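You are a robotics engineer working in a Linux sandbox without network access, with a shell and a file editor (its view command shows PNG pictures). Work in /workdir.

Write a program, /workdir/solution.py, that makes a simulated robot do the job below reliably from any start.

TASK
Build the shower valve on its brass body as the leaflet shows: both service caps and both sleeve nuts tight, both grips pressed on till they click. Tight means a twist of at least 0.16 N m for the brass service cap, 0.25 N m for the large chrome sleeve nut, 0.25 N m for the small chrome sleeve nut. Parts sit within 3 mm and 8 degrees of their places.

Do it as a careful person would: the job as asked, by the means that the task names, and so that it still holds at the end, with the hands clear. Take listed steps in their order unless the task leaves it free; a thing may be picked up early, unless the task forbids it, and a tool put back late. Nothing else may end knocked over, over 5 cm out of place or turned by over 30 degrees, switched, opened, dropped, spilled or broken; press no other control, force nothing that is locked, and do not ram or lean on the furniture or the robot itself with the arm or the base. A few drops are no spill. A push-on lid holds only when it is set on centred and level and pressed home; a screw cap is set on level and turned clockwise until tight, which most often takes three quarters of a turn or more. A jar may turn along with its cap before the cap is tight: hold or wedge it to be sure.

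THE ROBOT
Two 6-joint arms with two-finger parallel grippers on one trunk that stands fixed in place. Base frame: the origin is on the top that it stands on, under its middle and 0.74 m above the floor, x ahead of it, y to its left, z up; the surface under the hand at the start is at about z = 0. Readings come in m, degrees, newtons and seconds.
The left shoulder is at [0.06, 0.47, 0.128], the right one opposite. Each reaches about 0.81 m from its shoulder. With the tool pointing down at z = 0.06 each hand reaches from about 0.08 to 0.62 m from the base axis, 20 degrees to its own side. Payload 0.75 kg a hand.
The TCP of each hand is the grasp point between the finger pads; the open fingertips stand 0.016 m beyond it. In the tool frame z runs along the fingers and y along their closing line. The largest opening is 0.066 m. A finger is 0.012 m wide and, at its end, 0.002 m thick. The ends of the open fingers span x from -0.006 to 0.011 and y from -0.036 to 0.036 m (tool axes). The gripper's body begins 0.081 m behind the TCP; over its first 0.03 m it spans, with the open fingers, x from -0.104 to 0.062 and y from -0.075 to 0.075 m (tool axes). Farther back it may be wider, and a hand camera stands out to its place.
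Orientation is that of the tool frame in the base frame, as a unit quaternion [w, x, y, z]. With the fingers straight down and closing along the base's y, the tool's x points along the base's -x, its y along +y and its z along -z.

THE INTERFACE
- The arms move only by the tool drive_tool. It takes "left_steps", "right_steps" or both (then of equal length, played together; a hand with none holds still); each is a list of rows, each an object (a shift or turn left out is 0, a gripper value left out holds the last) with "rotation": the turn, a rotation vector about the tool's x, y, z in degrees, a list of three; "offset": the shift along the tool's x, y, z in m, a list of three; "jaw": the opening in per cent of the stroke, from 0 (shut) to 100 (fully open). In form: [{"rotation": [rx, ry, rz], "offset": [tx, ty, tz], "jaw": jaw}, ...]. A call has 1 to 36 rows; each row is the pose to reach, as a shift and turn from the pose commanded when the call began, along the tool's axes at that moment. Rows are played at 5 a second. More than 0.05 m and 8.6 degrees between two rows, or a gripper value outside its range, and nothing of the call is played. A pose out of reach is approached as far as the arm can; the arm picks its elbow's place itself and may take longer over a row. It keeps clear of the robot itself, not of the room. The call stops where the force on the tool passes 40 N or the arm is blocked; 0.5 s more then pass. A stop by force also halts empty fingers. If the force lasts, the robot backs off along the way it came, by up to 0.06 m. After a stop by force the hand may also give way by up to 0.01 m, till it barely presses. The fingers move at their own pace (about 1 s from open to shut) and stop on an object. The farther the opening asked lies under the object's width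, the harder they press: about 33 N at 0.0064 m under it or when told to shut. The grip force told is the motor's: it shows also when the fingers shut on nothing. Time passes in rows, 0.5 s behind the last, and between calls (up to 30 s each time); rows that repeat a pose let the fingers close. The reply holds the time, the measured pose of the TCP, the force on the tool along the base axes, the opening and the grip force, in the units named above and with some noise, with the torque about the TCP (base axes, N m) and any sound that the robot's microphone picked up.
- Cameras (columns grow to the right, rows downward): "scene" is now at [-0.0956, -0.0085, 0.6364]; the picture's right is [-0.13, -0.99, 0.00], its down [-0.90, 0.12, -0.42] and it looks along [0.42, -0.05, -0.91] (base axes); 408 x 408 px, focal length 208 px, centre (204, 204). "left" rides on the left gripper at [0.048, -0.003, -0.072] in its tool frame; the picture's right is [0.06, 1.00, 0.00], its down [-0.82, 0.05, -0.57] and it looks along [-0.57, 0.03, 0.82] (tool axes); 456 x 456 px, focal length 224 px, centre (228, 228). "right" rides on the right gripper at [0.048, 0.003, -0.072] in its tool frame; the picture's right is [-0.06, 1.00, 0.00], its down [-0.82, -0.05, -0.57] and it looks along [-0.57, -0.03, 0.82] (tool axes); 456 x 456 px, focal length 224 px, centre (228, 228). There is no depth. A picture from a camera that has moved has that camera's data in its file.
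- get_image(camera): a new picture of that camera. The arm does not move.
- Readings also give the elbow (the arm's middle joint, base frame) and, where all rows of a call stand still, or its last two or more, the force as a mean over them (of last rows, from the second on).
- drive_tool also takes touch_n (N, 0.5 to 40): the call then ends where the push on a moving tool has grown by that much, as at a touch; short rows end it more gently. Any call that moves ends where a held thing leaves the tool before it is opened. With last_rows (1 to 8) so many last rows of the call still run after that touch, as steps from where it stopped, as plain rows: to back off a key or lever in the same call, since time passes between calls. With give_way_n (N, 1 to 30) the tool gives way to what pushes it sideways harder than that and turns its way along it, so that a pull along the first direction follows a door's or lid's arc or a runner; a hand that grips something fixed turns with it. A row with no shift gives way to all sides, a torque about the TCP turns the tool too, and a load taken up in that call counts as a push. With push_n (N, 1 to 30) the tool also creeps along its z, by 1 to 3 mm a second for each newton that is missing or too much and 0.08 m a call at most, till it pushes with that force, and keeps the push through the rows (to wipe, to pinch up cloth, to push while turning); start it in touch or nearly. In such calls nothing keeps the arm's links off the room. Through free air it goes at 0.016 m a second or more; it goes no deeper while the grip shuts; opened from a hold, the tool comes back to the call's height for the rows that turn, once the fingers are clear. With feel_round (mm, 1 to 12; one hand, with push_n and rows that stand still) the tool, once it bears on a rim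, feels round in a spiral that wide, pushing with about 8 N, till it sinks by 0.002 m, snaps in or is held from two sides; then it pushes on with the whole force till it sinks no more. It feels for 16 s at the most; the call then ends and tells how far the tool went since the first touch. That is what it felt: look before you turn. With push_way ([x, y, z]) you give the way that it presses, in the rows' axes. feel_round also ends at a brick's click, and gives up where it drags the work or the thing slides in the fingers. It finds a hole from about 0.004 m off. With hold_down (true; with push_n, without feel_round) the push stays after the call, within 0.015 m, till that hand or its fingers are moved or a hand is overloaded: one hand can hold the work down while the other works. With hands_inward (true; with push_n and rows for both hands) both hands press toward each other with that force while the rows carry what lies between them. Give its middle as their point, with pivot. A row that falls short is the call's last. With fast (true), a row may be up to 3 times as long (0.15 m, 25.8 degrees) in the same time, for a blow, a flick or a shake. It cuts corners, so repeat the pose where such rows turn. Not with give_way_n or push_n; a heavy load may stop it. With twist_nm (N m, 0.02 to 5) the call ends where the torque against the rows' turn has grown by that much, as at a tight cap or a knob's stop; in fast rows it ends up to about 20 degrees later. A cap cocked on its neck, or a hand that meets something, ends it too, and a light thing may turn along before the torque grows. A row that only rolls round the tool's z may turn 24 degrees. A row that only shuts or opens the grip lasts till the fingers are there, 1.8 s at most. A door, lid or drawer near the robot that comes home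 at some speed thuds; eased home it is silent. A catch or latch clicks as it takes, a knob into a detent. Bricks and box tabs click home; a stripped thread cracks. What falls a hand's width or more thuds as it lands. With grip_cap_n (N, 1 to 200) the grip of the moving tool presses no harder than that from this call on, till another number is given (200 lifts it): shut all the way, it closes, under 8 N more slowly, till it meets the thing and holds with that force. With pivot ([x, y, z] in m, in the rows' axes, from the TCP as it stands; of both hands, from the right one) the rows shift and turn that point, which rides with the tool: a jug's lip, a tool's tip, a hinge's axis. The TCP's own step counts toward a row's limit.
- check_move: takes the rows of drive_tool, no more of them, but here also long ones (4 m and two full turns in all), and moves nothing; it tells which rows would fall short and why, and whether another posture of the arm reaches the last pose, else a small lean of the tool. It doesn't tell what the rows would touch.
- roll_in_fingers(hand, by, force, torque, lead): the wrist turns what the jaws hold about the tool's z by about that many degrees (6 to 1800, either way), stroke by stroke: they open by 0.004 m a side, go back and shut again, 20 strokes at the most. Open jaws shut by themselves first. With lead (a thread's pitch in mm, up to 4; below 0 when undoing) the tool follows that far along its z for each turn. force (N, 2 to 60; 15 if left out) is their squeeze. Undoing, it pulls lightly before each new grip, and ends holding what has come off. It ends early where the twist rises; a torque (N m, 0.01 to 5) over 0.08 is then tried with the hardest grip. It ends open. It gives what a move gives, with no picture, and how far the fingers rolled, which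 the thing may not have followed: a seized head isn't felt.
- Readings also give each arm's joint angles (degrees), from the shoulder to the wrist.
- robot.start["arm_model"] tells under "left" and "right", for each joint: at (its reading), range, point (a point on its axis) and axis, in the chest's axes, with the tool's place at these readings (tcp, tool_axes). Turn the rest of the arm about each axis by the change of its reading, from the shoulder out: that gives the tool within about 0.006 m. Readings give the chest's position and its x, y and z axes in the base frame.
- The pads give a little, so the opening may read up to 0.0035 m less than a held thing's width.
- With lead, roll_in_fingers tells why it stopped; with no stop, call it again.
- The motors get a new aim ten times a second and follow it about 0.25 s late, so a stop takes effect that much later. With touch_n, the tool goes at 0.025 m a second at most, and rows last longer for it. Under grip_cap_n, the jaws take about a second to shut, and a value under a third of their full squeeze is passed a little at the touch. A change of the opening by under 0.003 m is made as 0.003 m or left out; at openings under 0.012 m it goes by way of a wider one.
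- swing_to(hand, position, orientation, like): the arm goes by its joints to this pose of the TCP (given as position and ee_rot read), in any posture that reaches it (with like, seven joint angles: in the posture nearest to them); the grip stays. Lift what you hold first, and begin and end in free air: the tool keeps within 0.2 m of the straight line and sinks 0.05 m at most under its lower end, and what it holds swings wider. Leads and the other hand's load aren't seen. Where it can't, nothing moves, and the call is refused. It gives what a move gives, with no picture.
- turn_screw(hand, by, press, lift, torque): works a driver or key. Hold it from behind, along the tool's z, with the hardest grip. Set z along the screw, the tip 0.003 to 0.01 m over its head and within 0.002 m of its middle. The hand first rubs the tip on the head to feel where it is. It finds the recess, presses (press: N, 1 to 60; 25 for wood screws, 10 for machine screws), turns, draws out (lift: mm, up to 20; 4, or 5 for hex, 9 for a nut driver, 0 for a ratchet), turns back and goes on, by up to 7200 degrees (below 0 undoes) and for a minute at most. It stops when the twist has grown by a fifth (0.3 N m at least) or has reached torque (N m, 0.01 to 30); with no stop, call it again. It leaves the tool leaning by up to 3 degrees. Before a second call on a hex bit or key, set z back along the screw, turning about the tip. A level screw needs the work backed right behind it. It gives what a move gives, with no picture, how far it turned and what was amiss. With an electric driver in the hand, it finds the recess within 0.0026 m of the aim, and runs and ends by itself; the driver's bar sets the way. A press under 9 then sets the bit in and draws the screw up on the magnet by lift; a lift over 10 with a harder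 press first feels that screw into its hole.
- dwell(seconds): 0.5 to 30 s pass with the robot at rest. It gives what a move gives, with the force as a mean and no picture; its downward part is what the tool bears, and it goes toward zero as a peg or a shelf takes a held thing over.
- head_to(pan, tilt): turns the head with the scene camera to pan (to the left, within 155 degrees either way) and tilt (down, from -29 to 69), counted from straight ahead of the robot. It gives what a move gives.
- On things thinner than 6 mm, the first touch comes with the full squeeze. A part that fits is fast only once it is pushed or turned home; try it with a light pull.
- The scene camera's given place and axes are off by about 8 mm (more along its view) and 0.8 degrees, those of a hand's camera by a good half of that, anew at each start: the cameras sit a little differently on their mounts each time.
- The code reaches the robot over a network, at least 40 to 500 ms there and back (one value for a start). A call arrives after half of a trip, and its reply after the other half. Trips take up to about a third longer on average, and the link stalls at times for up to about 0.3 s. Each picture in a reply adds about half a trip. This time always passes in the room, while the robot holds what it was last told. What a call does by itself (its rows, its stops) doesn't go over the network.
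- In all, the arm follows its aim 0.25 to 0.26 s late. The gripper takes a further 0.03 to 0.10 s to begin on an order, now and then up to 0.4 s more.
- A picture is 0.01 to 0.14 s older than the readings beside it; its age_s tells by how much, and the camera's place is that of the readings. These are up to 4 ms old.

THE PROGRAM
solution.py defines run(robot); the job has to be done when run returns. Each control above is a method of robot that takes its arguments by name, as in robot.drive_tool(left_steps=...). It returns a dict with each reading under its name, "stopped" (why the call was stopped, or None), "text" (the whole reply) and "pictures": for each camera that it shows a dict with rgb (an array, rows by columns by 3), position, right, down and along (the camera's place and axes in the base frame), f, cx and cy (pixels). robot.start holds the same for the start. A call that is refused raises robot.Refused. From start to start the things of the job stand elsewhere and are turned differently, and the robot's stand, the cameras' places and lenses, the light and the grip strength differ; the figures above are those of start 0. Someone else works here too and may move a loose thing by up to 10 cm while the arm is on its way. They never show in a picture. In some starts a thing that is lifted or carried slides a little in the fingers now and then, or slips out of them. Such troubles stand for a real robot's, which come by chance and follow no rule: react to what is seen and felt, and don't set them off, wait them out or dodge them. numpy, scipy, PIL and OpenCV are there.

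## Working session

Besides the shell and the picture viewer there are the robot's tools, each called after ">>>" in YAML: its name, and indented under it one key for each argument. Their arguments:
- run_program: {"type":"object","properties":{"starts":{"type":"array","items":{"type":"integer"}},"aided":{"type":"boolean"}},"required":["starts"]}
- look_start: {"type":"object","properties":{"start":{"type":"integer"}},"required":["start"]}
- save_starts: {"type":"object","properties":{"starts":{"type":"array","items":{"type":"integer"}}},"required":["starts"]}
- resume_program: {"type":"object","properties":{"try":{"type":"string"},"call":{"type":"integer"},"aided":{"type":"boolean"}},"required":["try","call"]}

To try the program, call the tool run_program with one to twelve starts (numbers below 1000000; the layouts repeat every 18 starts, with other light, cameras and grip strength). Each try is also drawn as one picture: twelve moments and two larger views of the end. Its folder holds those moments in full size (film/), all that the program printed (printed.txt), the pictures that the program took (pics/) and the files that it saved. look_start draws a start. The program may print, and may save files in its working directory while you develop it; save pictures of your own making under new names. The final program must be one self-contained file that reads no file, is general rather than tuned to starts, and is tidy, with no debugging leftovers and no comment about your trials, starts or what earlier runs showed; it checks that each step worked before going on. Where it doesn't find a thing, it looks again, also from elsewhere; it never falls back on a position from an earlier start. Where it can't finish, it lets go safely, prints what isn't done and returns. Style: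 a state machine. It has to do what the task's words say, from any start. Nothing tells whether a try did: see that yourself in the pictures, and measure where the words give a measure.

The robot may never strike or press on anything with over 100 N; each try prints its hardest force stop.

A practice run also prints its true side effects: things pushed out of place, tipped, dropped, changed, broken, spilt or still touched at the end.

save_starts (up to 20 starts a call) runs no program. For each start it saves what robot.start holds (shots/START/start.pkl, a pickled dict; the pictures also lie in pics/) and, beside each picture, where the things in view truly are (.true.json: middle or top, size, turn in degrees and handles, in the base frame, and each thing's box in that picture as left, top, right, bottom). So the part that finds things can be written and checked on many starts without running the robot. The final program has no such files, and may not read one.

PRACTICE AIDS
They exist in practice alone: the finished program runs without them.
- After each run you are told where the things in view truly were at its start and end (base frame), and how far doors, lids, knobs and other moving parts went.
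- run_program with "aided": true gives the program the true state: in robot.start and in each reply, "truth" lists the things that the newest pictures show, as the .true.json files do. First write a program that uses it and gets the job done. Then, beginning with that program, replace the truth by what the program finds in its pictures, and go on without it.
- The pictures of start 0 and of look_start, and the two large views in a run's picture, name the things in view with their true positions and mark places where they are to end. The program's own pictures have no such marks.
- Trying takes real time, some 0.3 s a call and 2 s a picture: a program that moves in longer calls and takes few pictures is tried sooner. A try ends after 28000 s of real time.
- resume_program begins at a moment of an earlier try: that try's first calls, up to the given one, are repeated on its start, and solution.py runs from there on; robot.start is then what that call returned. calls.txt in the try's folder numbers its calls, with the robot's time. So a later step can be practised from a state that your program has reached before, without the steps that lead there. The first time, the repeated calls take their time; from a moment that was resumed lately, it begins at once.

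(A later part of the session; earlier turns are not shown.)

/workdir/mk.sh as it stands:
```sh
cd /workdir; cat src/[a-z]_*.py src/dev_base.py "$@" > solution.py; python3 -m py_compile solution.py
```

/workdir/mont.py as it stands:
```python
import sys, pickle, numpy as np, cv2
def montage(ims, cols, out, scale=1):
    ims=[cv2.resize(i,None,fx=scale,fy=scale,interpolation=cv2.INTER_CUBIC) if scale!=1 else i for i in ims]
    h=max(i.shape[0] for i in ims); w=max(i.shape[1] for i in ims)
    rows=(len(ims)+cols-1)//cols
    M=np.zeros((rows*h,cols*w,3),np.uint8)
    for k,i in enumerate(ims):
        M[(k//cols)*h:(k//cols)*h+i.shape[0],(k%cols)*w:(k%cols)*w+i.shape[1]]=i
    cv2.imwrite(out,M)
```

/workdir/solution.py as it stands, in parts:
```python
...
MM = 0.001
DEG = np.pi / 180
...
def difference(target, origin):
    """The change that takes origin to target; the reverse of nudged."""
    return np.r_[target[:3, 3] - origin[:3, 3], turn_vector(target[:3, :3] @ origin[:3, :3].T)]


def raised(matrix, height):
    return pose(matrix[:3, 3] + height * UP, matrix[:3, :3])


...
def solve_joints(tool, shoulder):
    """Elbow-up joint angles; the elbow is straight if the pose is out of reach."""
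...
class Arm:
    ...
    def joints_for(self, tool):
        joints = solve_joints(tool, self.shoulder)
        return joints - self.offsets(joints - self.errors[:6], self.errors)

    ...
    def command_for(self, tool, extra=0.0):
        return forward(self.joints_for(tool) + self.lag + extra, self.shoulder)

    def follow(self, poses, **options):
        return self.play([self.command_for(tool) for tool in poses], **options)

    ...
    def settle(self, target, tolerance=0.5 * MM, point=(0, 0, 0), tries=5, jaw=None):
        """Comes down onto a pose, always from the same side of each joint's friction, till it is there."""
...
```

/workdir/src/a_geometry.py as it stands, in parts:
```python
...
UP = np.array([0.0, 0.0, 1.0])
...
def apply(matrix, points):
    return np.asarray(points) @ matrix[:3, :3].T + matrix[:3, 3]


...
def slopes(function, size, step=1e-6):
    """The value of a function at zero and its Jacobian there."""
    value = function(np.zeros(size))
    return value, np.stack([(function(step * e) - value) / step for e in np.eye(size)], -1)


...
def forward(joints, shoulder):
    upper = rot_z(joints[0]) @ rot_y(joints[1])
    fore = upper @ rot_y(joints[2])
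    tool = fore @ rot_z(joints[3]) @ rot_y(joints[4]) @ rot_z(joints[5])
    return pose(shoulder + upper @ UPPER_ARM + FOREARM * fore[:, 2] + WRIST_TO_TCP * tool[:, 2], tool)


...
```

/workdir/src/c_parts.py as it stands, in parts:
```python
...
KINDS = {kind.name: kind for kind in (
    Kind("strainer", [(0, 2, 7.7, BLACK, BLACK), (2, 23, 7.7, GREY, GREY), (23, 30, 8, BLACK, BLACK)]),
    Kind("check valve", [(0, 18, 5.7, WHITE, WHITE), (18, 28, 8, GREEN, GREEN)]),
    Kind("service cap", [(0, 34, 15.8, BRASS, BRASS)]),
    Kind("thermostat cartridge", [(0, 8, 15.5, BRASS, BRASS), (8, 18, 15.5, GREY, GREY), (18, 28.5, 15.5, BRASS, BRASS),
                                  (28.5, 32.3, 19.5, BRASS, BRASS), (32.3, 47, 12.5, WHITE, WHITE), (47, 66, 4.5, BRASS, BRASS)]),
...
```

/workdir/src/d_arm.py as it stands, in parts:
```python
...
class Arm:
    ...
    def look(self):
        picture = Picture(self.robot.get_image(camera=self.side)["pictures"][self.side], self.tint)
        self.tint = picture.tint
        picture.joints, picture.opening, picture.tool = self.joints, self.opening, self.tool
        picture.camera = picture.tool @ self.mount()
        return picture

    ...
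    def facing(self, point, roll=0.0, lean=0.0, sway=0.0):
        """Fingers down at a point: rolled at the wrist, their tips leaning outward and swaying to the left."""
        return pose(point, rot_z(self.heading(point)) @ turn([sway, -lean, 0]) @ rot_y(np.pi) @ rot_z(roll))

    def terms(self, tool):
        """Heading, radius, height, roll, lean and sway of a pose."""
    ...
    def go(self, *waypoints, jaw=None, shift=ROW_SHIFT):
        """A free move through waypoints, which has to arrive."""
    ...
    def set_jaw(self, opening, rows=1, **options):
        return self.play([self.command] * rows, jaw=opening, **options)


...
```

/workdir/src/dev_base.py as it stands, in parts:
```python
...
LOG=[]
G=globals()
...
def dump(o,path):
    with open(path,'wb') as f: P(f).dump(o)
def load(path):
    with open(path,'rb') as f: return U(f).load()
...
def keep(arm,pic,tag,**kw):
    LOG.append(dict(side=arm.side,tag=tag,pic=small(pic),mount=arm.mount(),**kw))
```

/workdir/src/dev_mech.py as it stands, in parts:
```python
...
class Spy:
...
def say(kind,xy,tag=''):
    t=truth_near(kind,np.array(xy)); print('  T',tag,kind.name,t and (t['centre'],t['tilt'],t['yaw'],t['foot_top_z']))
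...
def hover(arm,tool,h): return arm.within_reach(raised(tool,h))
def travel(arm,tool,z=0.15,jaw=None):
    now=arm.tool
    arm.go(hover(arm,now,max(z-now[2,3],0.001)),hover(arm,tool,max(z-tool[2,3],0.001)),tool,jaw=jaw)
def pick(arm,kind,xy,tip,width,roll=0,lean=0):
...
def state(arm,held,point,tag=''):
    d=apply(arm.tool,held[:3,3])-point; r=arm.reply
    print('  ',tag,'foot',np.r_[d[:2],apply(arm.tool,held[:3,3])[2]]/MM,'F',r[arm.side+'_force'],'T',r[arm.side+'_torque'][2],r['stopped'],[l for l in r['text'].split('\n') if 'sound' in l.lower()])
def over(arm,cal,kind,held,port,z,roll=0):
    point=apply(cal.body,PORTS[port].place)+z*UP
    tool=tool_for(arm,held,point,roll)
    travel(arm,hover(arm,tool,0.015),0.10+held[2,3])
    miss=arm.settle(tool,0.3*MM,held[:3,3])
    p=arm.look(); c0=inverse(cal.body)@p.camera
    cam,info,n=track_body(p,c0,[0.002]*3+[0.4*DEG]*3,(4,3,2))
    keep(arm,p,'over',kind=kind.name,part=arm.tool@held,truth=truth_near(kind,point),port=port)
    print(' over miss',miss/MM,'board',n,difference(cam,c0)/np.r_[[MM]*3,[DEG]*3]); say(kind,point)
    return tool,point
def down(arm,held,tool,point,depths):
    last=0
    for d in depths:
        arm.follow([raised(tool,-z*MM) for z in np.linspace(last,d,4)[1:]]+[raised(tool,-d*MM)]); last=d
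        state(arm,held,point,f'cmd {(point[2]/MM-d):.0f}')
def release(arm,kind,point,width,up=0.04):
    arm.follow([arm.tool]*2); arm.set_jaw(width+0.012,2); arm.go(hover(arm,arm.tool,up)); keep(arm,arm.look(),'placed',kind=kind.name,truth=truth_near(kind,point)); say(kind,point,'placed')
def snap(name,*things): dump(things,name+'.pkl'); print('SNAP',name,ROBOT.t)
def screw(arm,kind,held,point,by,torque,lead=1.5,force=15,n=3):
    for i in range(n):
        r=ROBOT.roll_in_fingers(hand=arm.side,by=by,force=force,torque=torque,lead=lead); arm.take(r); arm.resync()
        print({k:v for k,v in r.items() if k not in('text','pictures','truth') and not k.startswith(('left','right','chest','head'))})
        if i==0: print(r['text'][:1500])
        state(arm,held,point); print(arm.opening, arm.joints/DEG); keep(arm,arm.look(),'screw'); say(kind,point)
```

>>> resume_program:
  try: "runs/008_start0"
  call: 98
  aided: true

```text
start 0: the program ran to its end; ended at 307 s after 10 calls; force stops 0; side effects: none; picture: runs/009_start0/film.png
truly, at the start (base frame, m): mesh strainer middle [0.458, -0.046, 0.015], turned 143.0 degrees; mesh strainer middle [0.175, -0.043, 0.015], turned -142.0 degrees; green check valve middle [0.287, 0.17, 0.014], turned 65.0 degrees; thermostat cartridge middle [0.406, -0.228, 0.033], turned -110.0 degrees; flow cartridge middle [0.276, -0.472, 0.029], turned 129.0 degrees; red stop ring middle [0.337, 0.196, 0.005], turned -92.0 degrees; brass service cap middle [0.428, 0.146, 0.017], turned -79.0 degrees; brass service cap middle [0.442, 0.349, 0.017], turned -107.0 degrees; large chrome sleeve nut middle [0.208, -0.358, 0.011], turned -17.0 degrees; temperature grip middle [0.319, -0.369, 0.014], turned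 153.0 degrees; small chrome sleeve nut middle [0.447, 0.03, 0.011], turned 177.0 degrees; flow grip middle [0.105, -0.172, 0.014], turned -29.0 degrees; check valve holder middle [0.22, 0.22, 0.007], turned -90.0 degrees; leaflet middle [0.599, 0.0, 0.133], turned -90.0 degrees
truly, at the end (base frame, m): mesh strainer middle [0.458, -0.046, 0.015], turned 143.0 degrees; thermostat cartridge middle [0.406, -0.228, 0.033], turned -110.0 degrees; flow cartridge middle [0.276, -0.472, 0.029], turned 129.0 degrees; red stop ring middle [0.337, 0.196, 0.005], turned -92.0 degrees; brass service cap middle [0.255, 0.07, 0.07], turned 80.0 degrees; brass service cap middle [0.442, 0.349, 0.017], turned -107.0 degrees; large chrome sleeve nut middle [0.208, -0.358, 0.011], turned -17.0 degrees; temperature grip middle [0.319, -0.369, 0.014], turned 153.0 degrees; small chrome sleeve nut middle [0.447, 0.03, 0.011], turned 177.0 degrees; flow grip middle [0.105, -0.172, 0.014], turned -29.0 degrees; check valve holder middle [0.22, 0.22, 0.007], turned -90.0 degrees; leaflet middle [0.599, 0.0, 0.133], turned -90.0 degrees
{'stopped': None, 'time_s': 197.9, 'fingers rolled': 180.0, 'strokes': 3}
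time_s: 197.9
left_position: [0.2558, 0.0752, 0.0807]
left_ee_rot: [-0.018, 0.524, 0.852, -0.005]
left_force: [-3.5, 4.6, 0.3]
left_mean force: [-2.52, 5.03, 0.37]
left_torque: [-0.22, -0.04, 0.07]
left_opening: 0.0656
left_finger_force: 0.0
left_joint angles: [62.9, 21.4, 0.0, 89.2, 1.7, 70.9, -0.9]
left_elbow: [0.135, 0.323, 0.386]
right_position: [0.3124, -0.4534, 0.2176]
right_ee_rot: [0.025, -0.057, 0.998, -0.031]
right_force: [0.2, 0.3, 0.4]
right_mean force: [-0.17, 0.06, 0.44]
right_torque: [0.0, 0.01, -0.01]
right_opening: 0.066
right_finger_force: 0.1
right_joint angles: [6.6, -21.8, 0.0, 114.1, -3.7, 85.2, 0.3]
right_elbow: [0.0038, -0.476, 0.4291]
chest position: [-0.0001, -0.0001, 0.128]
chest axes: [[1.0, 0.0, 0.0], [0.0, 1.0, 0.0], [0.0, 0.0, 1.0]]
head pan, tilt: [-7.5, 65.1]
fingers rolled: 180.0
strokes: 3
    foot [-1.38  4.51 52.13] F [-3.5, 4.6, 0.3] T 0.07 None []
0.0656 [-62.9   21.38  89.18  -1.65  70.91   0.85]
  T  service cap ([0.255, 0.07, 0.073], 0, 72.0, [0.056, 0.089])
{'stopped': None, 'time_s': 223.8, 'fingers rolled': 180.0, 'strokes': 3}
    foot [-1.24  3.19 54.02] F [-2.4, 3.5, 0.0] T -0.02 None []
0.0656 [-62.92  21.84  88.08  -1.7   72.05  -0.11]
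  T  service cap ([0.255, 0.07, 0.072], 0, -107.0, [0.055, 0.089])
{'stopped': None, 'time_s': 243.6, 'fingers rolled': 180.0, 'strokes': 3}
    foot [ 2.62  1.5  52.64] F [0.6, -2.0, 0.5] T -0.03 None []
0.0476 [-62.98  21.99  88.11  -1.66  72.14 107.  ]
  T  service cap ([0.255, 0.07, 0.071], 0, 74.0, [0.054, 0.088])
{'stopped': None, 'time_s': 273.4, 'fingers rolled': 180.0, 'strokes': 2}
    foot [-0.68  1.1  57.13] F [2.1, -4.2, 0.8] T 0.02 None []
0.0656 [-63.48  21.65  87.75  -1.42  73.14 113.75]
  T  service cap ([0.255, 0.07, 0.07], 0, -102.0, [0.054, 0.087])
{'stopped': None, 'time_s': 306.4, 'fingers rolled': 180.0, 'strokes': 3}
    foot [ 1.27  1.11 59.07] F [0.1, 0.1, -1.5] T -0.02 None []
0.0656 [-63.12  21.86  87.02  -1.7   73.89 112.81]
  T  service cap ([0.255, 0.07, 0.07], 0, 80.0, [0.053, 0.086])
```

```bash
cd /workdir && head -c 4500 runs/009_start0/printed.txt
```

```text
{'stopped': None, 'time_s': 197.9, 'fingers rolled': 180.0, 'strokes': 3}
time_s: 197.9
left_position: [0.2558, 0.0752, 0.0807]
left_ee_rot: [-0.018, 0.524, 0.852, -0.005]
left_force: [-3.5, 4.6, 0.3]
left_mean force: [-2.52, 5.03, 0.37]
left_torque: [-0.22, -0.04, 0.07]
left_opening: 0.0656
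left_finger_force: 0.0
left_joint angles: [62.9, 21.4, 0.0, 89.2, 1.7, 70.9, -0.9]
left_elbow: [0.135, 0.323, 0.386]
right_position: [0.3124, -0.4534, 0.2176]
right_ee_rot: [0.025, -0.057, 0.998, -0.031]
right_force: [0.2, 0.3, 0.4]
right_mean force: [-0.17, 0.06, 0.44]
right_torque: [0.0, 0.01, -0.01]
right_opening: 0.066
right_finger_force: 0.1
right_joint angles: [6.6, -21.8, 0.0, 114.1, -3.7, 85.2, 0.3]
right_elbow: [0.0038, -0.476, 0.4291]
chest position: [-0.0001, -0.0001, 0.128]
chest axes: [[1.0, 0.0, 0.0], [0.0, 1.0, 0.0], [0.0, 0.0, 1.0]]
head pan, tilt: [-7.5, 65.1]
fingers rolled: 180.0
strokes: 3
    foot [-1.38  4.51 52.13] F [-3.5, 4.6, 0.3] T 0.07 None []
0.0656 [-62.9   21.38  89.18  -1.65  70.91   0.85]
  T  service cap ([0.255, 0.07, 0.073], 0, 72.0, [0.056, 0.089])
{'stopped': None, 'time_s': 223.8, 'fingers rolled': 180.0, 'strokes': 3}
    foot [-1.24  3.19 54.02] F [-2.4, 3.5, 0.0] T -0.02 None []
0.0656 [-62.92  21.84  88.08  -1.7   72.05  -0.11]
  T  service cap ([0.255, 0.07, 0.072], 0, -107.0, [0.055, 0.089])
{'stopped': None, 'time_s': 243.6, 'fingers rolled': 180.0, 'strokes': 3}
    foot [ 2.62  1.5  52.64] F [0.6, -2.0, 0.5] T -0.03 None []
0.0476 [-62.98  21.99  88.11  -1.66  72.14 107.  ]
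  T  service cap ([0.255, 0.07, 0.071], 0, 74.0, [0.054, 0.088])
{'stopped': None, 'time_s': 273.4, 'fingers rolled': 180.0, 'strokes': 2}
    foot [-0.68  1.1  57.13] F [2.1, -4.2, 0.8] T 0.02 None []
0.0656 [-63.48  21.65  87.75  -1.42  73.14 113.75]
  T  service cap ([0.255, 0.07, 0.07], 0, -102.0, [0.054, 0.087])
{'stopped': None, 'time_s': 306.4, 'fingers rolled': 180.0, 'strokes': 3}
    foot [ 1.27  1.11 59.07] F [0.1, 0.1, -1.5] T -0.02 None []
0.0656 [-63.12  21.86  87.02  -1.7   73.89 112.81]
  T  service cap ([0.255, 0.07, 0.07], 0, 80.0, [0.053, 0.086])
```

```bash
cd /workdir && tail -1 runs/009_start0/calls.txt
sed -i "s/        if i==0: print(r\['text'\]\[:1500\])/        print([l for l in r['text'].split('\\\\n') if not l.startswith(('left_','right_','chest','head','time'))])/; s/        print({k:v for k,v in r.items.*//" src/dev_mech.py
cat > src/dev_run.py <<'EOF'
def run(robot):
    G['ROBOT']=Spy(robot)
    (L,R),cal,held,tool,point=load('/workdir/runs/008_start0/s4.pkl')
    try:
        k=KINDS['service cap']
        screw(L,k,held,point,720,0.25,n=2)
        L.jaw=100; L.go(hover(L,L.tool,0.06)); travel(L,L.facing(np.array([0.3,0.45,0.2])))
        snap('s5',(L,R),cal)
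        k=KINDS['thermostat cartridge']; held=pick(R,k,(0.406,-0.228),0.0335,0.025)
        tool,point=over(R,cal,k,held,'thermostat',0.076); down(R,held,tool,point,[6,12,18,24,30,36,42,48,54]); release(R,k,point,0.025,0.05)
        snap('s6',(L,R),cal)
        k=KINDS['flow cartridge']; held=pick(R,k,(0.276,-0.472),0.030,0.02)
        tool,point=over(R,cal,k,held,'flow',0.073); down(R,held,tool,point,[6,12,18,24,30,36,42,48]); release(R,k,point,0.02,0.05)
        snap('s7',(L,R),cal)
    finally:
        pickle.dump(dict(log=LOG,body=cal.body),open('log.pkl','wb'))
EOF
sh mk.sh src/dev_mech.py src/dev_run.py
```

```text
108 306.6 s get_image
```

>>> resume_program:
  try: "runs/009_start0"
  call: 108
  aided: true

```text
start 0: the program ran to its end; ended at 528 s after 61 calls; force stops 0; side effects: none; picture: runs/010_start0/film.png
truly, at the start (base frame, m): mesh strainer middle [0.458, -0.046, 0.015], turned 143.0 degrees; mesh strainer middle [0.175, -0.043, 0.015], turned -142.0 degrees; green check valve middle [0.287, 0.17, 0.014], turned 65.0 degrees; thermostat cartridge middle [0.406, -0.228, 0.033], turned -110.0 degrees; flow cartridge middle [0.276, -0.472, 0.029], turned 129.0 degrees; red stop ring middle [0.337, 0.196, 0.005], turned -92.0 degrees; brass service cap middle [0.428, 0.146, 0.017], turned -79.0 degrees; brass service cap middle [0.442, 0.349, 0.017], turned -107.0 degrees; large chrome sleeve nut middle [0.208, -0.358, 0.011], turned -17.0 degrees; temperature grip middle [0.319, -0.369, 0.014], turned 153.0 degrees; small chrome sleeve nut middle [0.447, 0.03, 0.011], turned 177.0 degrees; flow grip middle [0.105, -0.172, 0.014], turned -29.0 degrees; check valve holder middle [0.22, 0.22, 0.007], turned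 -90.0 degrees; leaflet middle [0.599, 0.0, 0.133], turned -90.0 degrees
truly, at the end (base frame, m): mesh strainer middle [0.458, -0.046, 0.015], turned 143.0 degrees; green check valve middle [0.169, -0.09, 0.014], turned 84.0 degrees; thermostat cartridge middle [0.255, 0.001, 0.085], turned -77.0 degrees; flow cartridge middle [0.34, -0.001, 0.081], turned -173.0 degrees; red stop ring middle [0.337, 0.196, 0.005], turned -92.0 degrees; brass service cap middle [0.255, 0.07, 0.069], turned -102.0 degrees; brass service cap middle [0.442, 0.349, 0.017], turned -107.0 degrees; large chrome sleeve nut middle [0.208, -0.358, 0.011], turned -17.0 degrees; temperature grip middle [0.319, -0.369, 0.014], turned 153.0 degrees; small chrome sleeve nut middle [0.447, 0.03, 0.011], turned 177.0 degrees; flow grip middle [0.105, -0.172, 0.014], turned -29.0 degrees; leaflet middle [0.599, 0.0, 0.133], turned -90.0 degrees; check valve holder middle [0.22, 0.22, 0.007], turned -90.0 degrees
p ([0.255, 0.07, 0.069], 0, -102.0, [0.052, 0.086])
['fingers rolled: 189.0', 'strokes: 3', 'stopped: the grip shut on nothing']
    foot [-26.16   4.96  44.12] F [-1.2, 0.6, 0.6] T 0.03 the grip shut on nothing []
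0.0 [-66.49  20.3   92.55  -1.07  70.06 118.6 ]
  T  service cap ([0.255, 0.07, 0.069], 0, -102.0, [0.052, 0.086])
SNAP s5 440.3
thermostat cartridge seen [-7.47 -2.74  2.9 ] 0.82
 miss [-0.23  0.4   0.69] opening 0.0248 32.6
 held [ 3.05  0.   50.19] [-0.68 -0.47  0.33  0.44 -1.04 -0.  ] 0.57
  T  thermostat cartridge ([0.401, -0.23, 0.077], 2, -110.0, [0.043, 0.111])
 over miss [-0.24  0.33  0.74] board 103 [-0.28 -0.23  0.29  0.19  0.01 -0.01]
  T  thermostat cartridge ([0.255, 0.0, 0.11], 0, -77.0, [0.077, 0.144])
   cmd 70 foot [-0.9  -0.47 69.22] F [1.0, 2.8, 3.3] T -0.01 None []
   cmd 64 foot [ 0.36  0.6  67.28] F [2.6, 7.0, 11.7] T -0.01 None []
   cmd 58 foot [ 1.05  1.29 64.71] F [2.2, 4.5, 11.7] T -0.04 None []
   cmd 52 foot [ 1.56  2.12 63.32] F [0.0, 3.5, 17.5] T -0.06 None []
   cmd 46 foot [ 2.13  3.1  62.  ] F [1.8, 4.2, 19.2] T -0.07 None []
   cmd 40 foot [ 2.02  3.14 58.67] F [0.1, -1.0, 20.6] T -0.04 None []
   cmd 34 foot [ 2.04  2.84 53.46] F [-0.4, -1.7, 22.3] T -0.05 None []
   cmd 28 foot [ 2.09  2.69 52.62] F [-1.6, -2.5, 29.8] T -0.08 None []
   cmd 22 foot [ 2.25  2.44 50.89] F [-2.2, -4.4, 32.6] T -0.04 None []
  T placed thermostat cartridge ([0.255, 0.001, 0.085], 3, -77.0, [0.051, 0.119])
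SNAP s6 482.6
flow cartridge seen [-11.27   1.78   1.28] 0.9
 miss [ 0.24  0.18 -0.1 ] opening 0.0185 32.9
 held [ 3.1   0.   45.91] [-0.04 -0.08  1.79  0.28  0.07  0.  ] 0.64
  T  flow cartridge ([0.271, -0.471, 0.083], 1, 128.0, [0.053, 0.112])
 over miss [-1.51 -0.51 -3.22] board 72 [-0.49  0.18 -0.39 -0.04 -0.03 -0.05]
  T  flow cartridge ([0.337, -0.001, 0.099], 0, -173.0, [0.07, 0.128])
   cmd 67 foot [-0.67  1.05 68.33] F [10.2, 19.5, 1.6] T 0.0 None []
   cmd 61 foot [ 0.46  1.03 64.67] F [9.4, 18.1, 3.3] T 0.01 None []
   cmd 55 foot [ 0.59  0.9  64.6 ] F [8.0, 15.2, 5.2] T -0.04 None []
   cmd 49 foot [ 1.19  1.6  62.62] F [7.2, 13.6, 8.1] T -0.02 None []
   cmd 43 foot [ 1.15  1.44 60.59] F [3.1, 5.0, 8.6] T -0.02 None []
   cmd 37 foot [ 1.33  1.63 60.41] F [3.4, 5.3, 14.2] T -0.03 None []
   cmd 31 foot [ 1.99  1.38 56.29] F [2.4, 2.8, 16.0] T -0.04 None []
   cmd 25 foot [ 2.19  1.51 51.06] F [3.0, 3.5, 14.8] T -0.03 None []
  T placed flow cartridge ([0.34, -0.001, 0.081], 2, -173.0, [0.051, 0.11])
SNAP s7 527.9
```

```bash
cd /workdir && head -c 1700 runs/010_start0/printed.txt; tail -1 runs/010_start0/calls.txt
```

```text
['fingers rolled: 195.0', 'strokes: 3', 'stopped: the twist at the wrist rose to the torque asked for']
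    foot [-0.56  0.9  59.54] F [-1.5, 0.4, -0.3] T -0.02 the twist at the wrist rose to the torque asked for []
0.066 [-63.49  21.87  86.92  -1.46  73.88  88.93]
  T  service cap ([0.255, 0.07, 0.069], 0, -102.0, [0.052, 0.086])
['fingers rolled: 189.0', 'strokes: 3', 'stopped: the grip shut on nothing']
    foot [-26.16   4.96  44.12] F [-1.2, 0.6, 0.6] T 0.03 the grip shut on nothing []
0.0 [-66.49  20.3   92.55  -1.07  70.06 118.6 ]
  T  service cap ([0.255, 0.07, 0.069], 0, -102.0, [0.052, 0.086])
SNAP s5 440.3
thermostat cartridge seen [-7.47 -2.74  2.9 ] 0.82
 miss [-0.23  0.4   0.69] opening 0.0248 32.6
 held [ 3.05  0.   50.19] [-0.68 -0.47  0.33  0.44 -1.04 -0.  ] 0.57
  T  thermostat cartridge ([0.401, -0.23, 0.077], 2, -110.0, [0.043, 0.111])
 over miss [-0.24  0.33  0.74] board 103 [-0.28 -0.23  0.29  0.19  0.01 -0.01]
  T  thermostat cartridge ([0.255, 0.0, 0.11], 0, -77.0, [0.077, 0.144])
   cmd 70 foot [-0.9  -0.47 69.22] F [1.0, 2.8, 3.3] T -0.01 None []
   cmd 64 foot [ 0.36  0.6  67.28] F [2.6, 7.0, 11.7] T -0.01 None []
   cmd 58 foot [ 1.05  1.29 64.71] F [2.2, 4.5, 11.7] T -0.04 None []
   cmd 52 foot [ 1.56  2.12 63.32] F [0.0, 3.5, 17.5] T -0.06 None []
   cmd 46 foot [ 2.13  3.1  62.  ] F [1.8, 4.2, 19.2] T -0.07 None []
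   cmd 40 foot [ 2.02  3.14 58.67] F [0.1, -1.0, 20.6] T -0.04 None []
   cmd 34 foot [ 2.04  2.84 53.46] F [-0.4, -1.7, 22.3] T -0.05 None []
   cmd 28 foot [ 2.09  2.69 52.62] F [-1.6, -2.5, 29.8] T -0.08 None []
   cmd 22 foot [ 2.25  2.44 50.89] F [-2.2, -4.4, 32.6] T -0.04 None []
  T placed thermostat cartridge ([0.255, 0.0169 528.0 s get_image
```

```bash
cd /workdir
grep -n " 440.3 s" runs/010_start0/calls.txt
cat >> src/dev_mech.py <<'EOF'
MOVES=[]
_play=Arm.play
def play(self,commands,jaw=None,**o):
    r=_play(self,commands,jaw,**o); a=self.reply
    MOVES.append(dict(side=self.side,cmd=solve_joints(self.command,self.shoulder),q=self.joints,F=a.get(self.side+'_mean force',a[self.side+'_force']),T=a[self.side+'_torque'],stopped=r,t=a['time_s'],opts=o))
    return r
Arm.play=play
EOF
cat > src/dev_run.py <<'EOF'
def run(robot):
    G['ROBOT']=Spy(robot)
    (L,R),cal=load('/workdir/runs/010_start0/s5.pkl')
    try:
        # press shut fingers on the mat in several ways
        for xy in ((0.40,-0.33),(0.25,-0.2)):
            tool=R.facing(np.array([xy[0],xy[1],0.03])); travel(R,tool,jaw=0); R.settle(tool)
            for d in (8,12,16,20,24,28,32,36,30,24,18,12,6,0):
                R.follow([raised(tool,-d*MM)]*3); print(d,difference(R.tool,tool)/np.r_[[MM]*3,[DEG]*3],R.reply['right_mean force'])
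            R.follow([raised(tool,-24*MM)]*3)
            q=R.joints_for(raised(tool,-24*MM))
            for j in (0,3,4,5):
                for s in (1,2,-1,-2,0):
                    R.play([R.command_for(raised(tool,-24*MM),np.eye(6)[j]*s*DEG*(0.4 if j==0 else 1))]*3)
            R.go(raised(tool,0.05))
    finally:
        pickle.dump(dict(log=LOG,body=cal.body,moves=MOVES),open('log.pkl','wb'))
EOF
sh mk.sh src/dev_mech.py src/dev_run.py
```

```text
114:114 440.3 s drive_tool
```

>>> resume_program:
  try: "runs/010_start0"
  call: 114
  aided: true

```text
start 0: the program crashed; ended at 455 s after 9 calls; force stops 1, the hardest at 49 N; side effects: none; picture: runs/011_start0/film.png
truly, at the start (base frame, m): mesh strainer middle [0.458, -0.046, 0.015], turned 143.0 degrees; mesh strainer middle [0.175, -0.043, 0.015], turned -142.0 degrees; green check valve middle [0.287, 0.17, 0.014], turned 65.0 degrees; thermostat cartridge middle [0.406, -0.228, 0.033], turned -110.0 degrees; flow cartridge middle [0.276, -0.472, 0.029], turned 129.0 degrees; red stop ring middle [0.337, 0.196, 0.005], turned -92.0 degrees; brass service cap middle [0.428, 0.146, 0.017], turned -79.0 degrees; brass service cap middle [0.442, 0.349, 0.017], turned -107.0 degrees; large chrome sleeve nut middle [0.208, -0.358, 0.011], turned -17.0 degrees; temperature grip middle [0.319, -0.369, 0.014], turned 153.0 degrees; small chrome sleeve nut middle [0.447, 0.03, 0.011], turned 177.0 degrees; flow grip middle [0.105, -0.172, 0.014], turned -29.0 degrees; check valve holder middle [0.22, 0.22, 0.007], turned -90.0 degrees; leaflet middle [0.599, 0.0, 0.133], turned -90.0 degrees
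truly, at the end (base frame, m): mesh strainer middle [0.458, -0.046, 0.015], turned 143.0 degrees; thermostat cartridge middle [0.406, -0.228, 0.033], turned -110.0 degrees; flow cartridge middle [0.276, -0.472, 0.029], turned 129.0 degrees; red stop ring middle [0.337, 0.196, 0.005], turned -92.0 degrees; brass service cap middle [0.255, 0.07, 0.069], turned -102.0 degrees; brass service cap middle [0.442, 0.349, 0.017], turned -107.0 degrees; large chrome sleeve nut middle [0.208, -0.358, 0.011], turned -17.0 degrees; temperature grip middle [0.319, -0.369, 0.014], turned 153.0 degrees; small chrome sleeve nut middle [0.447, 0.03, 0.011], turned 177.0 degrees; flow grip middle [0.105, -0.172, 0.014], turned -29.0 degrees; check valve holder middle [0.22, 0.22, 0.007], turned -90.0 degrees; leaflet middle [0.599, 0.0, 0.133], turned -90.0 degrees
8 [ 0.01 -0.07 -6.97 -0.1  -0.14 -0.16] [1.37, 0.39, 4.06]
12 [  0.37   0.01 -10.97  -0.14  -0.14  -0.2 ] [1.49, 0.26, 3.92]
16 [  0.27  -0.1  -11.47  -0.14  -0.15  -0.21] [-0.35, -0.26, 15.88]
20 [  0.09  -0.17 -11.83  -0.12  -0.38  -0.23] [-4.67, -2.11, 24.18]
24 [  0.12  -0.17 -11.94   0.02  -0.48  -0.23] [-8.79, -3.81, 34.79]
Traceback (most recent call last):
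  File "solution.py", line 913, in run
    R.follow([raised(tool,-d*MM)]*3); print(d,difference(R.tool,tool)/np.r_[[MM]*3,[DEG]*3],R.reply['right_mean force'])
                                                                                            ~~~~~~~^^^^^^^^^^^^^^^^^^^^
KeyError: 'right_mean force'
```

```bash
cd /workdir && cat > t2.py <<'EOF'
exec(open('lib.py').read())
M=pickle.load(open('runs/011_start0/log.pkl','rb'))['moves']
sh=np.array([0.06,-0.47,0.128])
X=[];Y=[]
for m in M:
    q=m['q']; T=forward(q,sh); _,J=slopes(lambda d:difference(forward(q+d,sh),T),6)
    X.append(m['cmd']-q); Y.append(-J.T@np.r_[m['F'],m['T']])
X=np.array(X);Y=np.array(Y)
for j in range(6):
    A=np.c_[X[:,j],np.ones(len(X))]; c=np.linalg.lstsq(A,Y[:,j],rcond=None)[0]
    print(j,c,'rms',np.std(A@c-Y[:,j]),'range',X[:,j].min()/DEG,X[:,j].max()/DEG)
EOF
python3 t2.py
```

```text
0 [-40.39   0.02] rms 0.16623889910576675 range -0.020118129005219903 0.09698357718976254
1 [343.52  -1.44] rms 0.5057899880670614 range 0.36679426517918906 2.1185489001333013
2 [310.85  -0.03] rms 0.8484317794564756 range 0.22119328055390033 0.5332397626847366
3 [17.23  0.22] rms 0.06791943729744254 range -0.7068679823291403 -0.3811148942606784
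4 [91.81  0.36] rms 0.32562848434391667 range -1.5998791156751462 -0.04154222044450642
5 [ 2.89 -0.02] rms 0.028646385819819844 range 0.04195327130331259 0.5774101541259431
```

```bash
cd /workdir && sed -i "s/for d in (8,12,16,20,24,28,32,36,30,24,18,12,6,0):/for d in (8,12,14,16,18,20,18,14,12,6,0):/; s/-24\*MM/-19*MM/g; s/; print(d,difference.*//" src/dev_run.py && sed -i 's/for j in (0,3,4,5):/for j in (0,2,3,4,5):/; s/(0.4 if j==0 else 1)/(0.3 if j<3 else 1)/' src/dev_run.py && sh mk.sh src/dev_mech.py src/dev_run.py
```

```text
(no output)
```

>>> resume_program:
  try: "runs/010_start0"
  call: 114
  aided: true

```text
start 0: the program ran to its end; ended at 555 s after 83 calls; force stops 0; side effects: none; picture: runs/012_start0/film.png
truly, at the start (base frame, m): mesh strainer middle [0.458, -0.046, 0.015], turned 143.0 degrees; mesh strainer middle [0.175, -0.043, 0.015], turned -142.0 degrees; green check valve middle [0.287, 0.17, 0.014], turned 65.0 degrees; thermostat cartridge middle [0.406, -0.228, 0.033], turned -110.0 degrees; flow cartridge middle [0.276, -0.472, 0.029], turned 129.0 degrees; red stop ring middle [0.337, 0.196, 0.005], turned -92.0 degrees; brass service cap middle [0.428, 0.146, 0.017], turned -79.0 degrees; brass service cap middle [0.442, 0.349, 0.017], turned -107.0 degrees; large chrome sleeve nut middle [0.208, -0.358, 0.011], turned -17.0 degrees; temperature grip middle [0.319, -0.369, 0.014], turned 153.0 degrees; small chrome sleeve nut middle [0.447, 0.03, 0.011], turned 177.0 degrees; flow grip middle [0.105, -0.172, 0.014], turned -29.0 degrees; check valve holder middle [0.22, 0.22, 0.007], turned -90.0 degrees; leaflet middle [0.599, 0.0, 0.133], turned -90.0 degrees
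truly, at the end (base frame, m): mesh strainer middle [0.458, -0.046, 0.015], turned 143.0 degrees; green check valve middle [0.169, -0.09, 0.014], turned 84.0 degrees; thermostat cartridge middle [0.406, -0.228, 0.033], turned -110.0 degrees; flow cartridge middle [0.276, -0.472, 0.029], turned 129.0 degrees; red stop ring middle [0.337, 0.196, 0.005], turned -92.0 degrees; brass service cap middle [0.255, 0.07, 0.069], turned -102.0 degrees; brass service cap middle [0.442, 0.349, 0.017], turned -107.0 degrees; large chrome sleeve nut middle [0.208, -0.358, 0.011], turned -17.0 degrees; temperature grip middle [0.319, -0.369, 0.014], turned 153.0 degrees; small chrome sleeve nut middle [0.447, 0.03, 0.011], turned 177.0 degrees; flow grip middle [0.105, -0.172, 0.014], turned -29.0 degrees; check valve holder middle [0.22, 0.22, 0.007], turned -90.0 degrees; leaflet middle [0.599, 0.0, 0.133], turned -90.0 degrees
```

```bash
cd /workdir && sed -i 's/011_start0/012_start0/' t2.py && cat >> t2.py <<'EOF'
for m,x,y in list(zip(M,X,Y))[2:16]: print(x/DEG,y,m['F'])
EOF
python3 t2.py
```

```text
0 [61.77  0.09] rms 0.15675536127208295 range -0.7958059780228075 0.6572451437042991
1 [249.77  -0.02] rms 0.946262282617018 range -0.8813749510639989 1.7445958244617001
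2 [219.02   0.03] rms 0.79506860967411 range -0.6213528765541931 0.9201182388322297
3 [4.15 0.06] rms 0.17829768750585911 range -1.3467315368018102 0.6817983433556657
4 [80.92 -0.32] rms 0.6690429796077203 range -2.6498632499366246 0.78077456003092
5 [ 5.35 -0.01] rms 0.055628419754100884 range -0.8561501017523212 1.3505280653163616
[ 0.07  0.54  0.22 -0.61 -0.04  0.41] [-0.21  1.33  1.51 -0.03  0.3   0.  ] [1.8, 1.4, 3.4]
[ 0.03  0.59  0.23 -0.52 -0.12  0.23] [ 0.09  1.44  1.28  0.11  0.05 -0.  ] [1.37, 0.39, 4.06]
[ 0.02  0.54  0.32 -0.48 -0.16  0.15] [0.13 1.38 1.24 0.09 0.05 0.02] [1.49, 0.26, 3.92]
[ 0.01  0.74  0.38 -0.47 -0.43  0.14] [ 0.12  3.88  2.78  0.08 -0.02 -0.02] [1.33, 0.32, 10.81]
[ 0.01  0.97  0.49 -0.47 -0.77  0.14] [ 0.15  5.6   3.31  0.13 -0.36  0.01] [-0.25, -0.51, 15.98]
[-0.01  1.33  0.4  -0.39 -0.82  0.17] [ 0.26  6.88  3.28  0.1  -0.92 -0.06] [-2.66, -1.62, 20.34]
[-0.02  1.56  0.45 -0.39 -1.1   0.14] [ 0.16  7.96  3.29  0.09 -1.54 -0.04] [-4.45, -2.09, 24.53]
[-0.04  1.32  0.36 -0.38 -0.78  0.02] [ 0.21  6.6   2.7   0.11 -1.3  -0.02] [-3.66, -1.98, 20.38]
[-0.04  0.86  0.16 -0.38 -0.11  0.02] [ 0.31  3.44  0.2   0.09 -1.12 -0.01] [-5.65, -3.26, 10.78]
[-0.04  0.63  0.05 -0.39  0.23  0.02] [ 0.05  1.95  0.32  0.06 -0.38  0.01] [-2.88, -1.42, 5.53]
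[-0.03  0.   -0.3  -0.41  0.28  0.19] [ 0.09 -0.8  -1.06  0.07 -0.15  0.03] [-1.73, -1.09, -2.25]
[-0.05 -0.69 -0.47 -0.42  0.2   0.11] [-0.05 -2.06 -1.25  0.05  0.24  0.07] [-0.09, -0.14, -6.24]
[-0.01  1.36  0.6  -0.44 -1.63  0.22] [ 0.01  6.64  2.04  0.03 -1.68 -0.01] [-5.94, -2.41, 20.95]
[ 0.25  1.46  0.42 -0.35 -1.34 -0.  ] [ 0.46  7.1   2.22  0.19 -1.73 -0.08] [-5.91, -3.5, 22.23]
```

```bash
cd /workdir
cat >> src/dev_mech.py <<'EOF'
STIFFNESS=np.array([300,300,300,80,80,40.0])
def yielding(arm,tool):
    q=arm.joints_for(tool); T=forward(q,arm.shoulder)
    _,J=slopes(lambda d:difference(forward(q+d,arm.shoulder),T),6)
    way=J.T@np.r_[T[:3,:3]@tool[:3,:3].T@-UP,0,0,0]
    return way/STIFFNESS, way@(way/STIFFNESS)
def sounds(r): return [l for l in r['text'].split('\n') if not l.startswith(('left_','right_','chest','head','time'))]
def press(arm,tool,held,point,depth,limit,step=2.5*MM,stall=2):
    force=0; stalls=0
    for i in range(60):
        sunk=tool[2,3]-arm.tool[2,3]
        if sunk>depth: break
        goal=raised(tool,-sunk-step); way,give=yielding(arm,goal)
        arm.play([arm.command_for(goal,way*force)]*2)
        moved=tool[2,3]-arm.tool[2,3]-sunk
        d=apply(arm.tool,held[:3,3])-point
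        print(f'  f {force:.0f} foot',np.r_[d[:2],d[2]+point[2]].round(4)/MM,'tilt',(difference(arm.tool,tool)[3:5]/DEG).round(1),'F',arm.reply[arm.side+'_force'],*sounds(arm.reply))
        stalls=stalls+1 if force>=limit and moved<0.3*MM else 0
        if stalls>=stall: break
        force=np.clip(force+(step-moved)/give,0,limit)
    return force
def strokes(arm,kind,held,point,n,push=4,squeeze=0.003,limit=0.15):
    axis=arm.tool; width=2*kind.radius
    base=arm.joints_for(arm.facing(np.r_[point[:2],axis[2,3]]))
    def rolled(roll,dz=0,force=0):
        t=arm.facing(np.r_[point[:2],axis[2,3]+dz],roll); return arm.command_for(t,yielding(arm,t)[0]*force)
    def sweep(a,b,step,dz=0,force=0,**o):
        n=int(np.ceil(abs(b-a)/step)); return arm.play([rolled(x,dz,force) for x in np.linspace(a,b,n+1)[1:]],**o)
    roll=arm.terms(arm.tool)[3]; total=0
    for k in range(n):
        r=sweep(roll,160*DEG,8*DEG,-total/(2*np.pi)*0.0015,push,twist_nm=limit); new=arm.terms(arm.tool)[3]; total+=new-roll; roll=new
        state(arm,held,point,f'turned {total/DEG:.0f}'); keep(arm,arm.look(),'screw'); say(kind,point)
        if r: return rolled,roll,total
        arm.play([rolled(roll,-total/(2*np.pi)*0.0015)]*2,jaw=width+0.012); sweep(roll,-160*DEG,8*DEG,-total/(2*np.pi)*0.0015); roll=-160*DEG
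        arm.set_jaw(width-squeeze,2); print(arm.opening,arm.reply[arm.side+'_finger_force'])
EOF
cat > src/dev_run.py <<'EOF'
def run(robot):
    G['ROBOT']=Spy(robot)
    (L,R),cal=load('/workdir/runs/010_start0/s5.pkl')
    try:
        k=KINDS['thermostat cartridge']; held=pick(R,k,(0.406,-0.228),0.0345,0.025)
        tool,point=over(R,cal,k,held,'thermostat',0.076); press(R,tool,held,point,0.05,28); release(R,k,point,0.025,0.05)
        snap('s6',(L,R),cal)
        k=KINDS['flow cartridge']; held=pick(R,k,(0.276,-0.472),0.031,0.02)
        tool,point=over(R,cal,k,held,'flow',0.073); press(R,tool,held,point,0.05,28); release(R,k,point,0.02,0.05)
        snap('s7',(L,R),cal)
        G['GX']=0
        k=KINDS['large nut']; held=pick(R,k,(0.208,-0.358),0.005,0.052)
        tool,point=over(R,cal,k,held,'thermostat',0.118); press(R,tool,held,point,0.07,6,4*MM); say(k,point)
        snap('s8',(L,R),cal,held,tool,point)
        strokes(R,k,held,point,6)
        snap('s9',(L,R),cal,held,tool,point)
    finally:
        pickle.dump(dict(log=LOG,body=cal.body,moves=MOVES),open('log.pkl','wb'))
EOF
sed -i 's/travel(arm,hover(arm,tool,0.015),0.10+held\[2,3\])/travel(arm,hover(arm,tool,0.015),0.13+held[2,3])/' src/dev_mech.py
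sh mk.sh src/dev_mech.py src/dev_run.py
```

```text
(no output)
```

>>> resume_program:
  try: "runs/010_start0"
  call: 114
  aided: true

```text
start 0: the program ran to its end; ended at 694 s after 152 calls; force stops 0; side effects: sv heat nut is still touched; picture: runs/013_start0/film.png
truly, at the start (base frame, m): mesh strainer middle [0.458, -0.046, 0.015], turned 143.0 degrees; mesh strainer middle [0.175, -0.043, 0.015], turned -142.0 degrees; green check valve middle [0.287, 0.17, 0.014], turned 65.0 degrees; thermostat cartridge middle [0.406, -0.228, 0.033], turned -110.0 degrees; flow cartridge middle [0.276, -0.472, 0.029], turned 129.0 degrees; red stop ring middle [0.337, 0.196, 0.005], turned -92.0 degrees; brass service cap middle [0.428, 0.146, 0.017], turned -79.0 degrees; brass service cap middle [0.442, 0.349, 0.017], turned -107.0 degrees; large chrome sleeve nut middle [0.208, -0.358, 0.011], turned -17.0 degrees; temperature grip middle [0.319, -0.369, 0.014], turned 153.0 degrees; small chrome sleeve nut middle [0.447, 0.03, 0.011], turned 177.0 degrees; flow grip middle [0.105, -0.172, 0.014], turned -29.0 degrees; check valve holder middle [0.22, 0.22, 0.007], turned -90.0 degrees; leaflet middle [0.599, 0.0, 0.133], turned -90.0 degrees
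truly, at the end (base frame, m): green check valve middle [0.169, -0.09, 0.014], turned 84.0 degrees; thermostat cartridge middle [0.255, 0.0, 0.076], turned -78.0 degrees; flow cartridge middle [0.339, -0.001, 0.079], turned -173.0 degrees; red stop ring middle [0.337, 0.196, 0.005], turned -92.0 degrees; brass service cap middle [0.255, 0.07, 0.069], turned -102.0 degrees; brass service cap middle [0.442, 0.349, 0.017], turned -107.0 degrees; large chrome sleeve nut middle [0.255, 0.0, 0.069], turned 6.0 degrees; temperature grip middle [0.319, -0.369, 0.014], turned 153.0 degrees; flow grip middle [0.105, -0.172, 0.014], turned -29.0 degrees; check valve holder middle [0.22, 0.22, 0.007], turned -90.0 degrees; leaflet middle [0.599, 0.0, 0.133], turned -90.0 degrees
llow a turn about the tool's z of: [170.0, -170.0]
  f 0 foot [-1.   0.4 92.1] tilt [-0.4  0.1] F [0.5, 0.7, 2.6] right joints allow a turn about the tool's z of: [170.0, -170.0]
  f 1 foot [-0.8  0.7 88.3] tilt [-0.4  0.1] F [1.1, 2.3, 2.1] right joints allow a turn about the tool's z of: [170.0, -170.0]
  f 1 foot [-0.6  0.8 84. ] tilt [-0.3 -0.1] F [-0.2, 1.2, 3.0] right joints allow a turn about the tool's z of: [170.0, -170.0]
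  f 1 foot [-0.6 -0.3 79.3] tilt [-0.5  0.1] F [0.4, -0.3, 2.0] right joints allow a turn about the tool's z of: [170.0, -170.0]
  f 1 foot [-0.6  1.3 76.5] tilt [-0.3  0.1] F [0.3, 1.5, 2.5] right joints allow a turn about the tool's z of: [170.0, -170.0]
  f 2 foot [-0.9  0.9 72.2] tilt [-0.3  0.1] F [0.2, 1.7, 2.3] right joints allow a turn about the tool's z of: [170.0, -170.0]
  f 1 foot [-0.9  0.6 68.5] tilt [-0.3  0.1] F [-0.1, 1.3, 2.3] right joints allow a turn about the tool's z of: [170.0, -170.0]
  f 2 foot [ 0.6  0.4 64.5] tilt [-0.1  0. ] F [0.9, 1.2, 3.1] right joints allow a turn about the tool's z of: [170.0, -170.0]
  f 2 foot [ 0.9  0.  60.7] tilt [-0.1  0. ] F [1.0, 1.7, 2.3] right joints allow a turn about the tool's z of: [170.0, -170.0]
  f 2 foot [ 1.5  0.2 58.9] tilt [-0.1 -0.1] F [-0.2, -0.3, 7.7] right joints allow a turn about the tool's z of: [170.0, -170.0]
  f 4 foot [ 1.4  0.3 58.9] tilt [ 0.1 -0.1] F [1.3, 4.7, 14.1] right joints allow a turn about the tool's z of: [170.0, -170.0]
  f 6 foot [ 1.4  0.3 58.9] tilt [ 0.2 -0.2] F [2.0, 4.8, 15.1] right joints allow a turn about the tool's z of: [170.0, -170.0]
  f 6 foot [ 1.4  0.3 58.9] tilt [ 0.2 -0.2] F [2.1, 4.5, 15.4] right joints allow a turn about the tool's z of: [170.0, -170.0]
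  T  large nut ([0.255, 0.0, 0.074], 0, 10.0, [0.063, 0.085])
SNAP s8 615.6
   turned 159 foot [ 1.05 -1.39 58.24] F [-1.2, -4.4, 4.5] T 0.03 None []
  T  large nut ([0.255, 0.0, 0.073], 0, -149.0, [0.062, 0.084])
0.0502 6.7
   turned 479 foot [ 0.83 -0.72 54.71] F [1.1, 4.4, 3.7] T 0.02 None []
  T  large nut ([0.255, 0.0, 0.072], 0, -106.0, [0.061, 0.083])
0.0515 16.4
   turned 799 foot [ 0.82 -1.69 51.92] F [-0.1, 0.4, 2.5] T 0.02 None []
  T  large nut ([0.255, 0.0, 0.07], 0, -65.0, [0.059, 0.081])
0.0512 12.8
   turned 1102 foot [ 0.51  0.43 50.07] F [-1.7, -0.8, -0.8] T -0.12 stopped in row 4 (right hand): the torque grew by the amount asked; the commanded pose is now the measured one []
  T  large nut ([0.255, 0.0, 0.069], 0, 6.0, [0.058, 0.08])
SNAP s9 694.1
```

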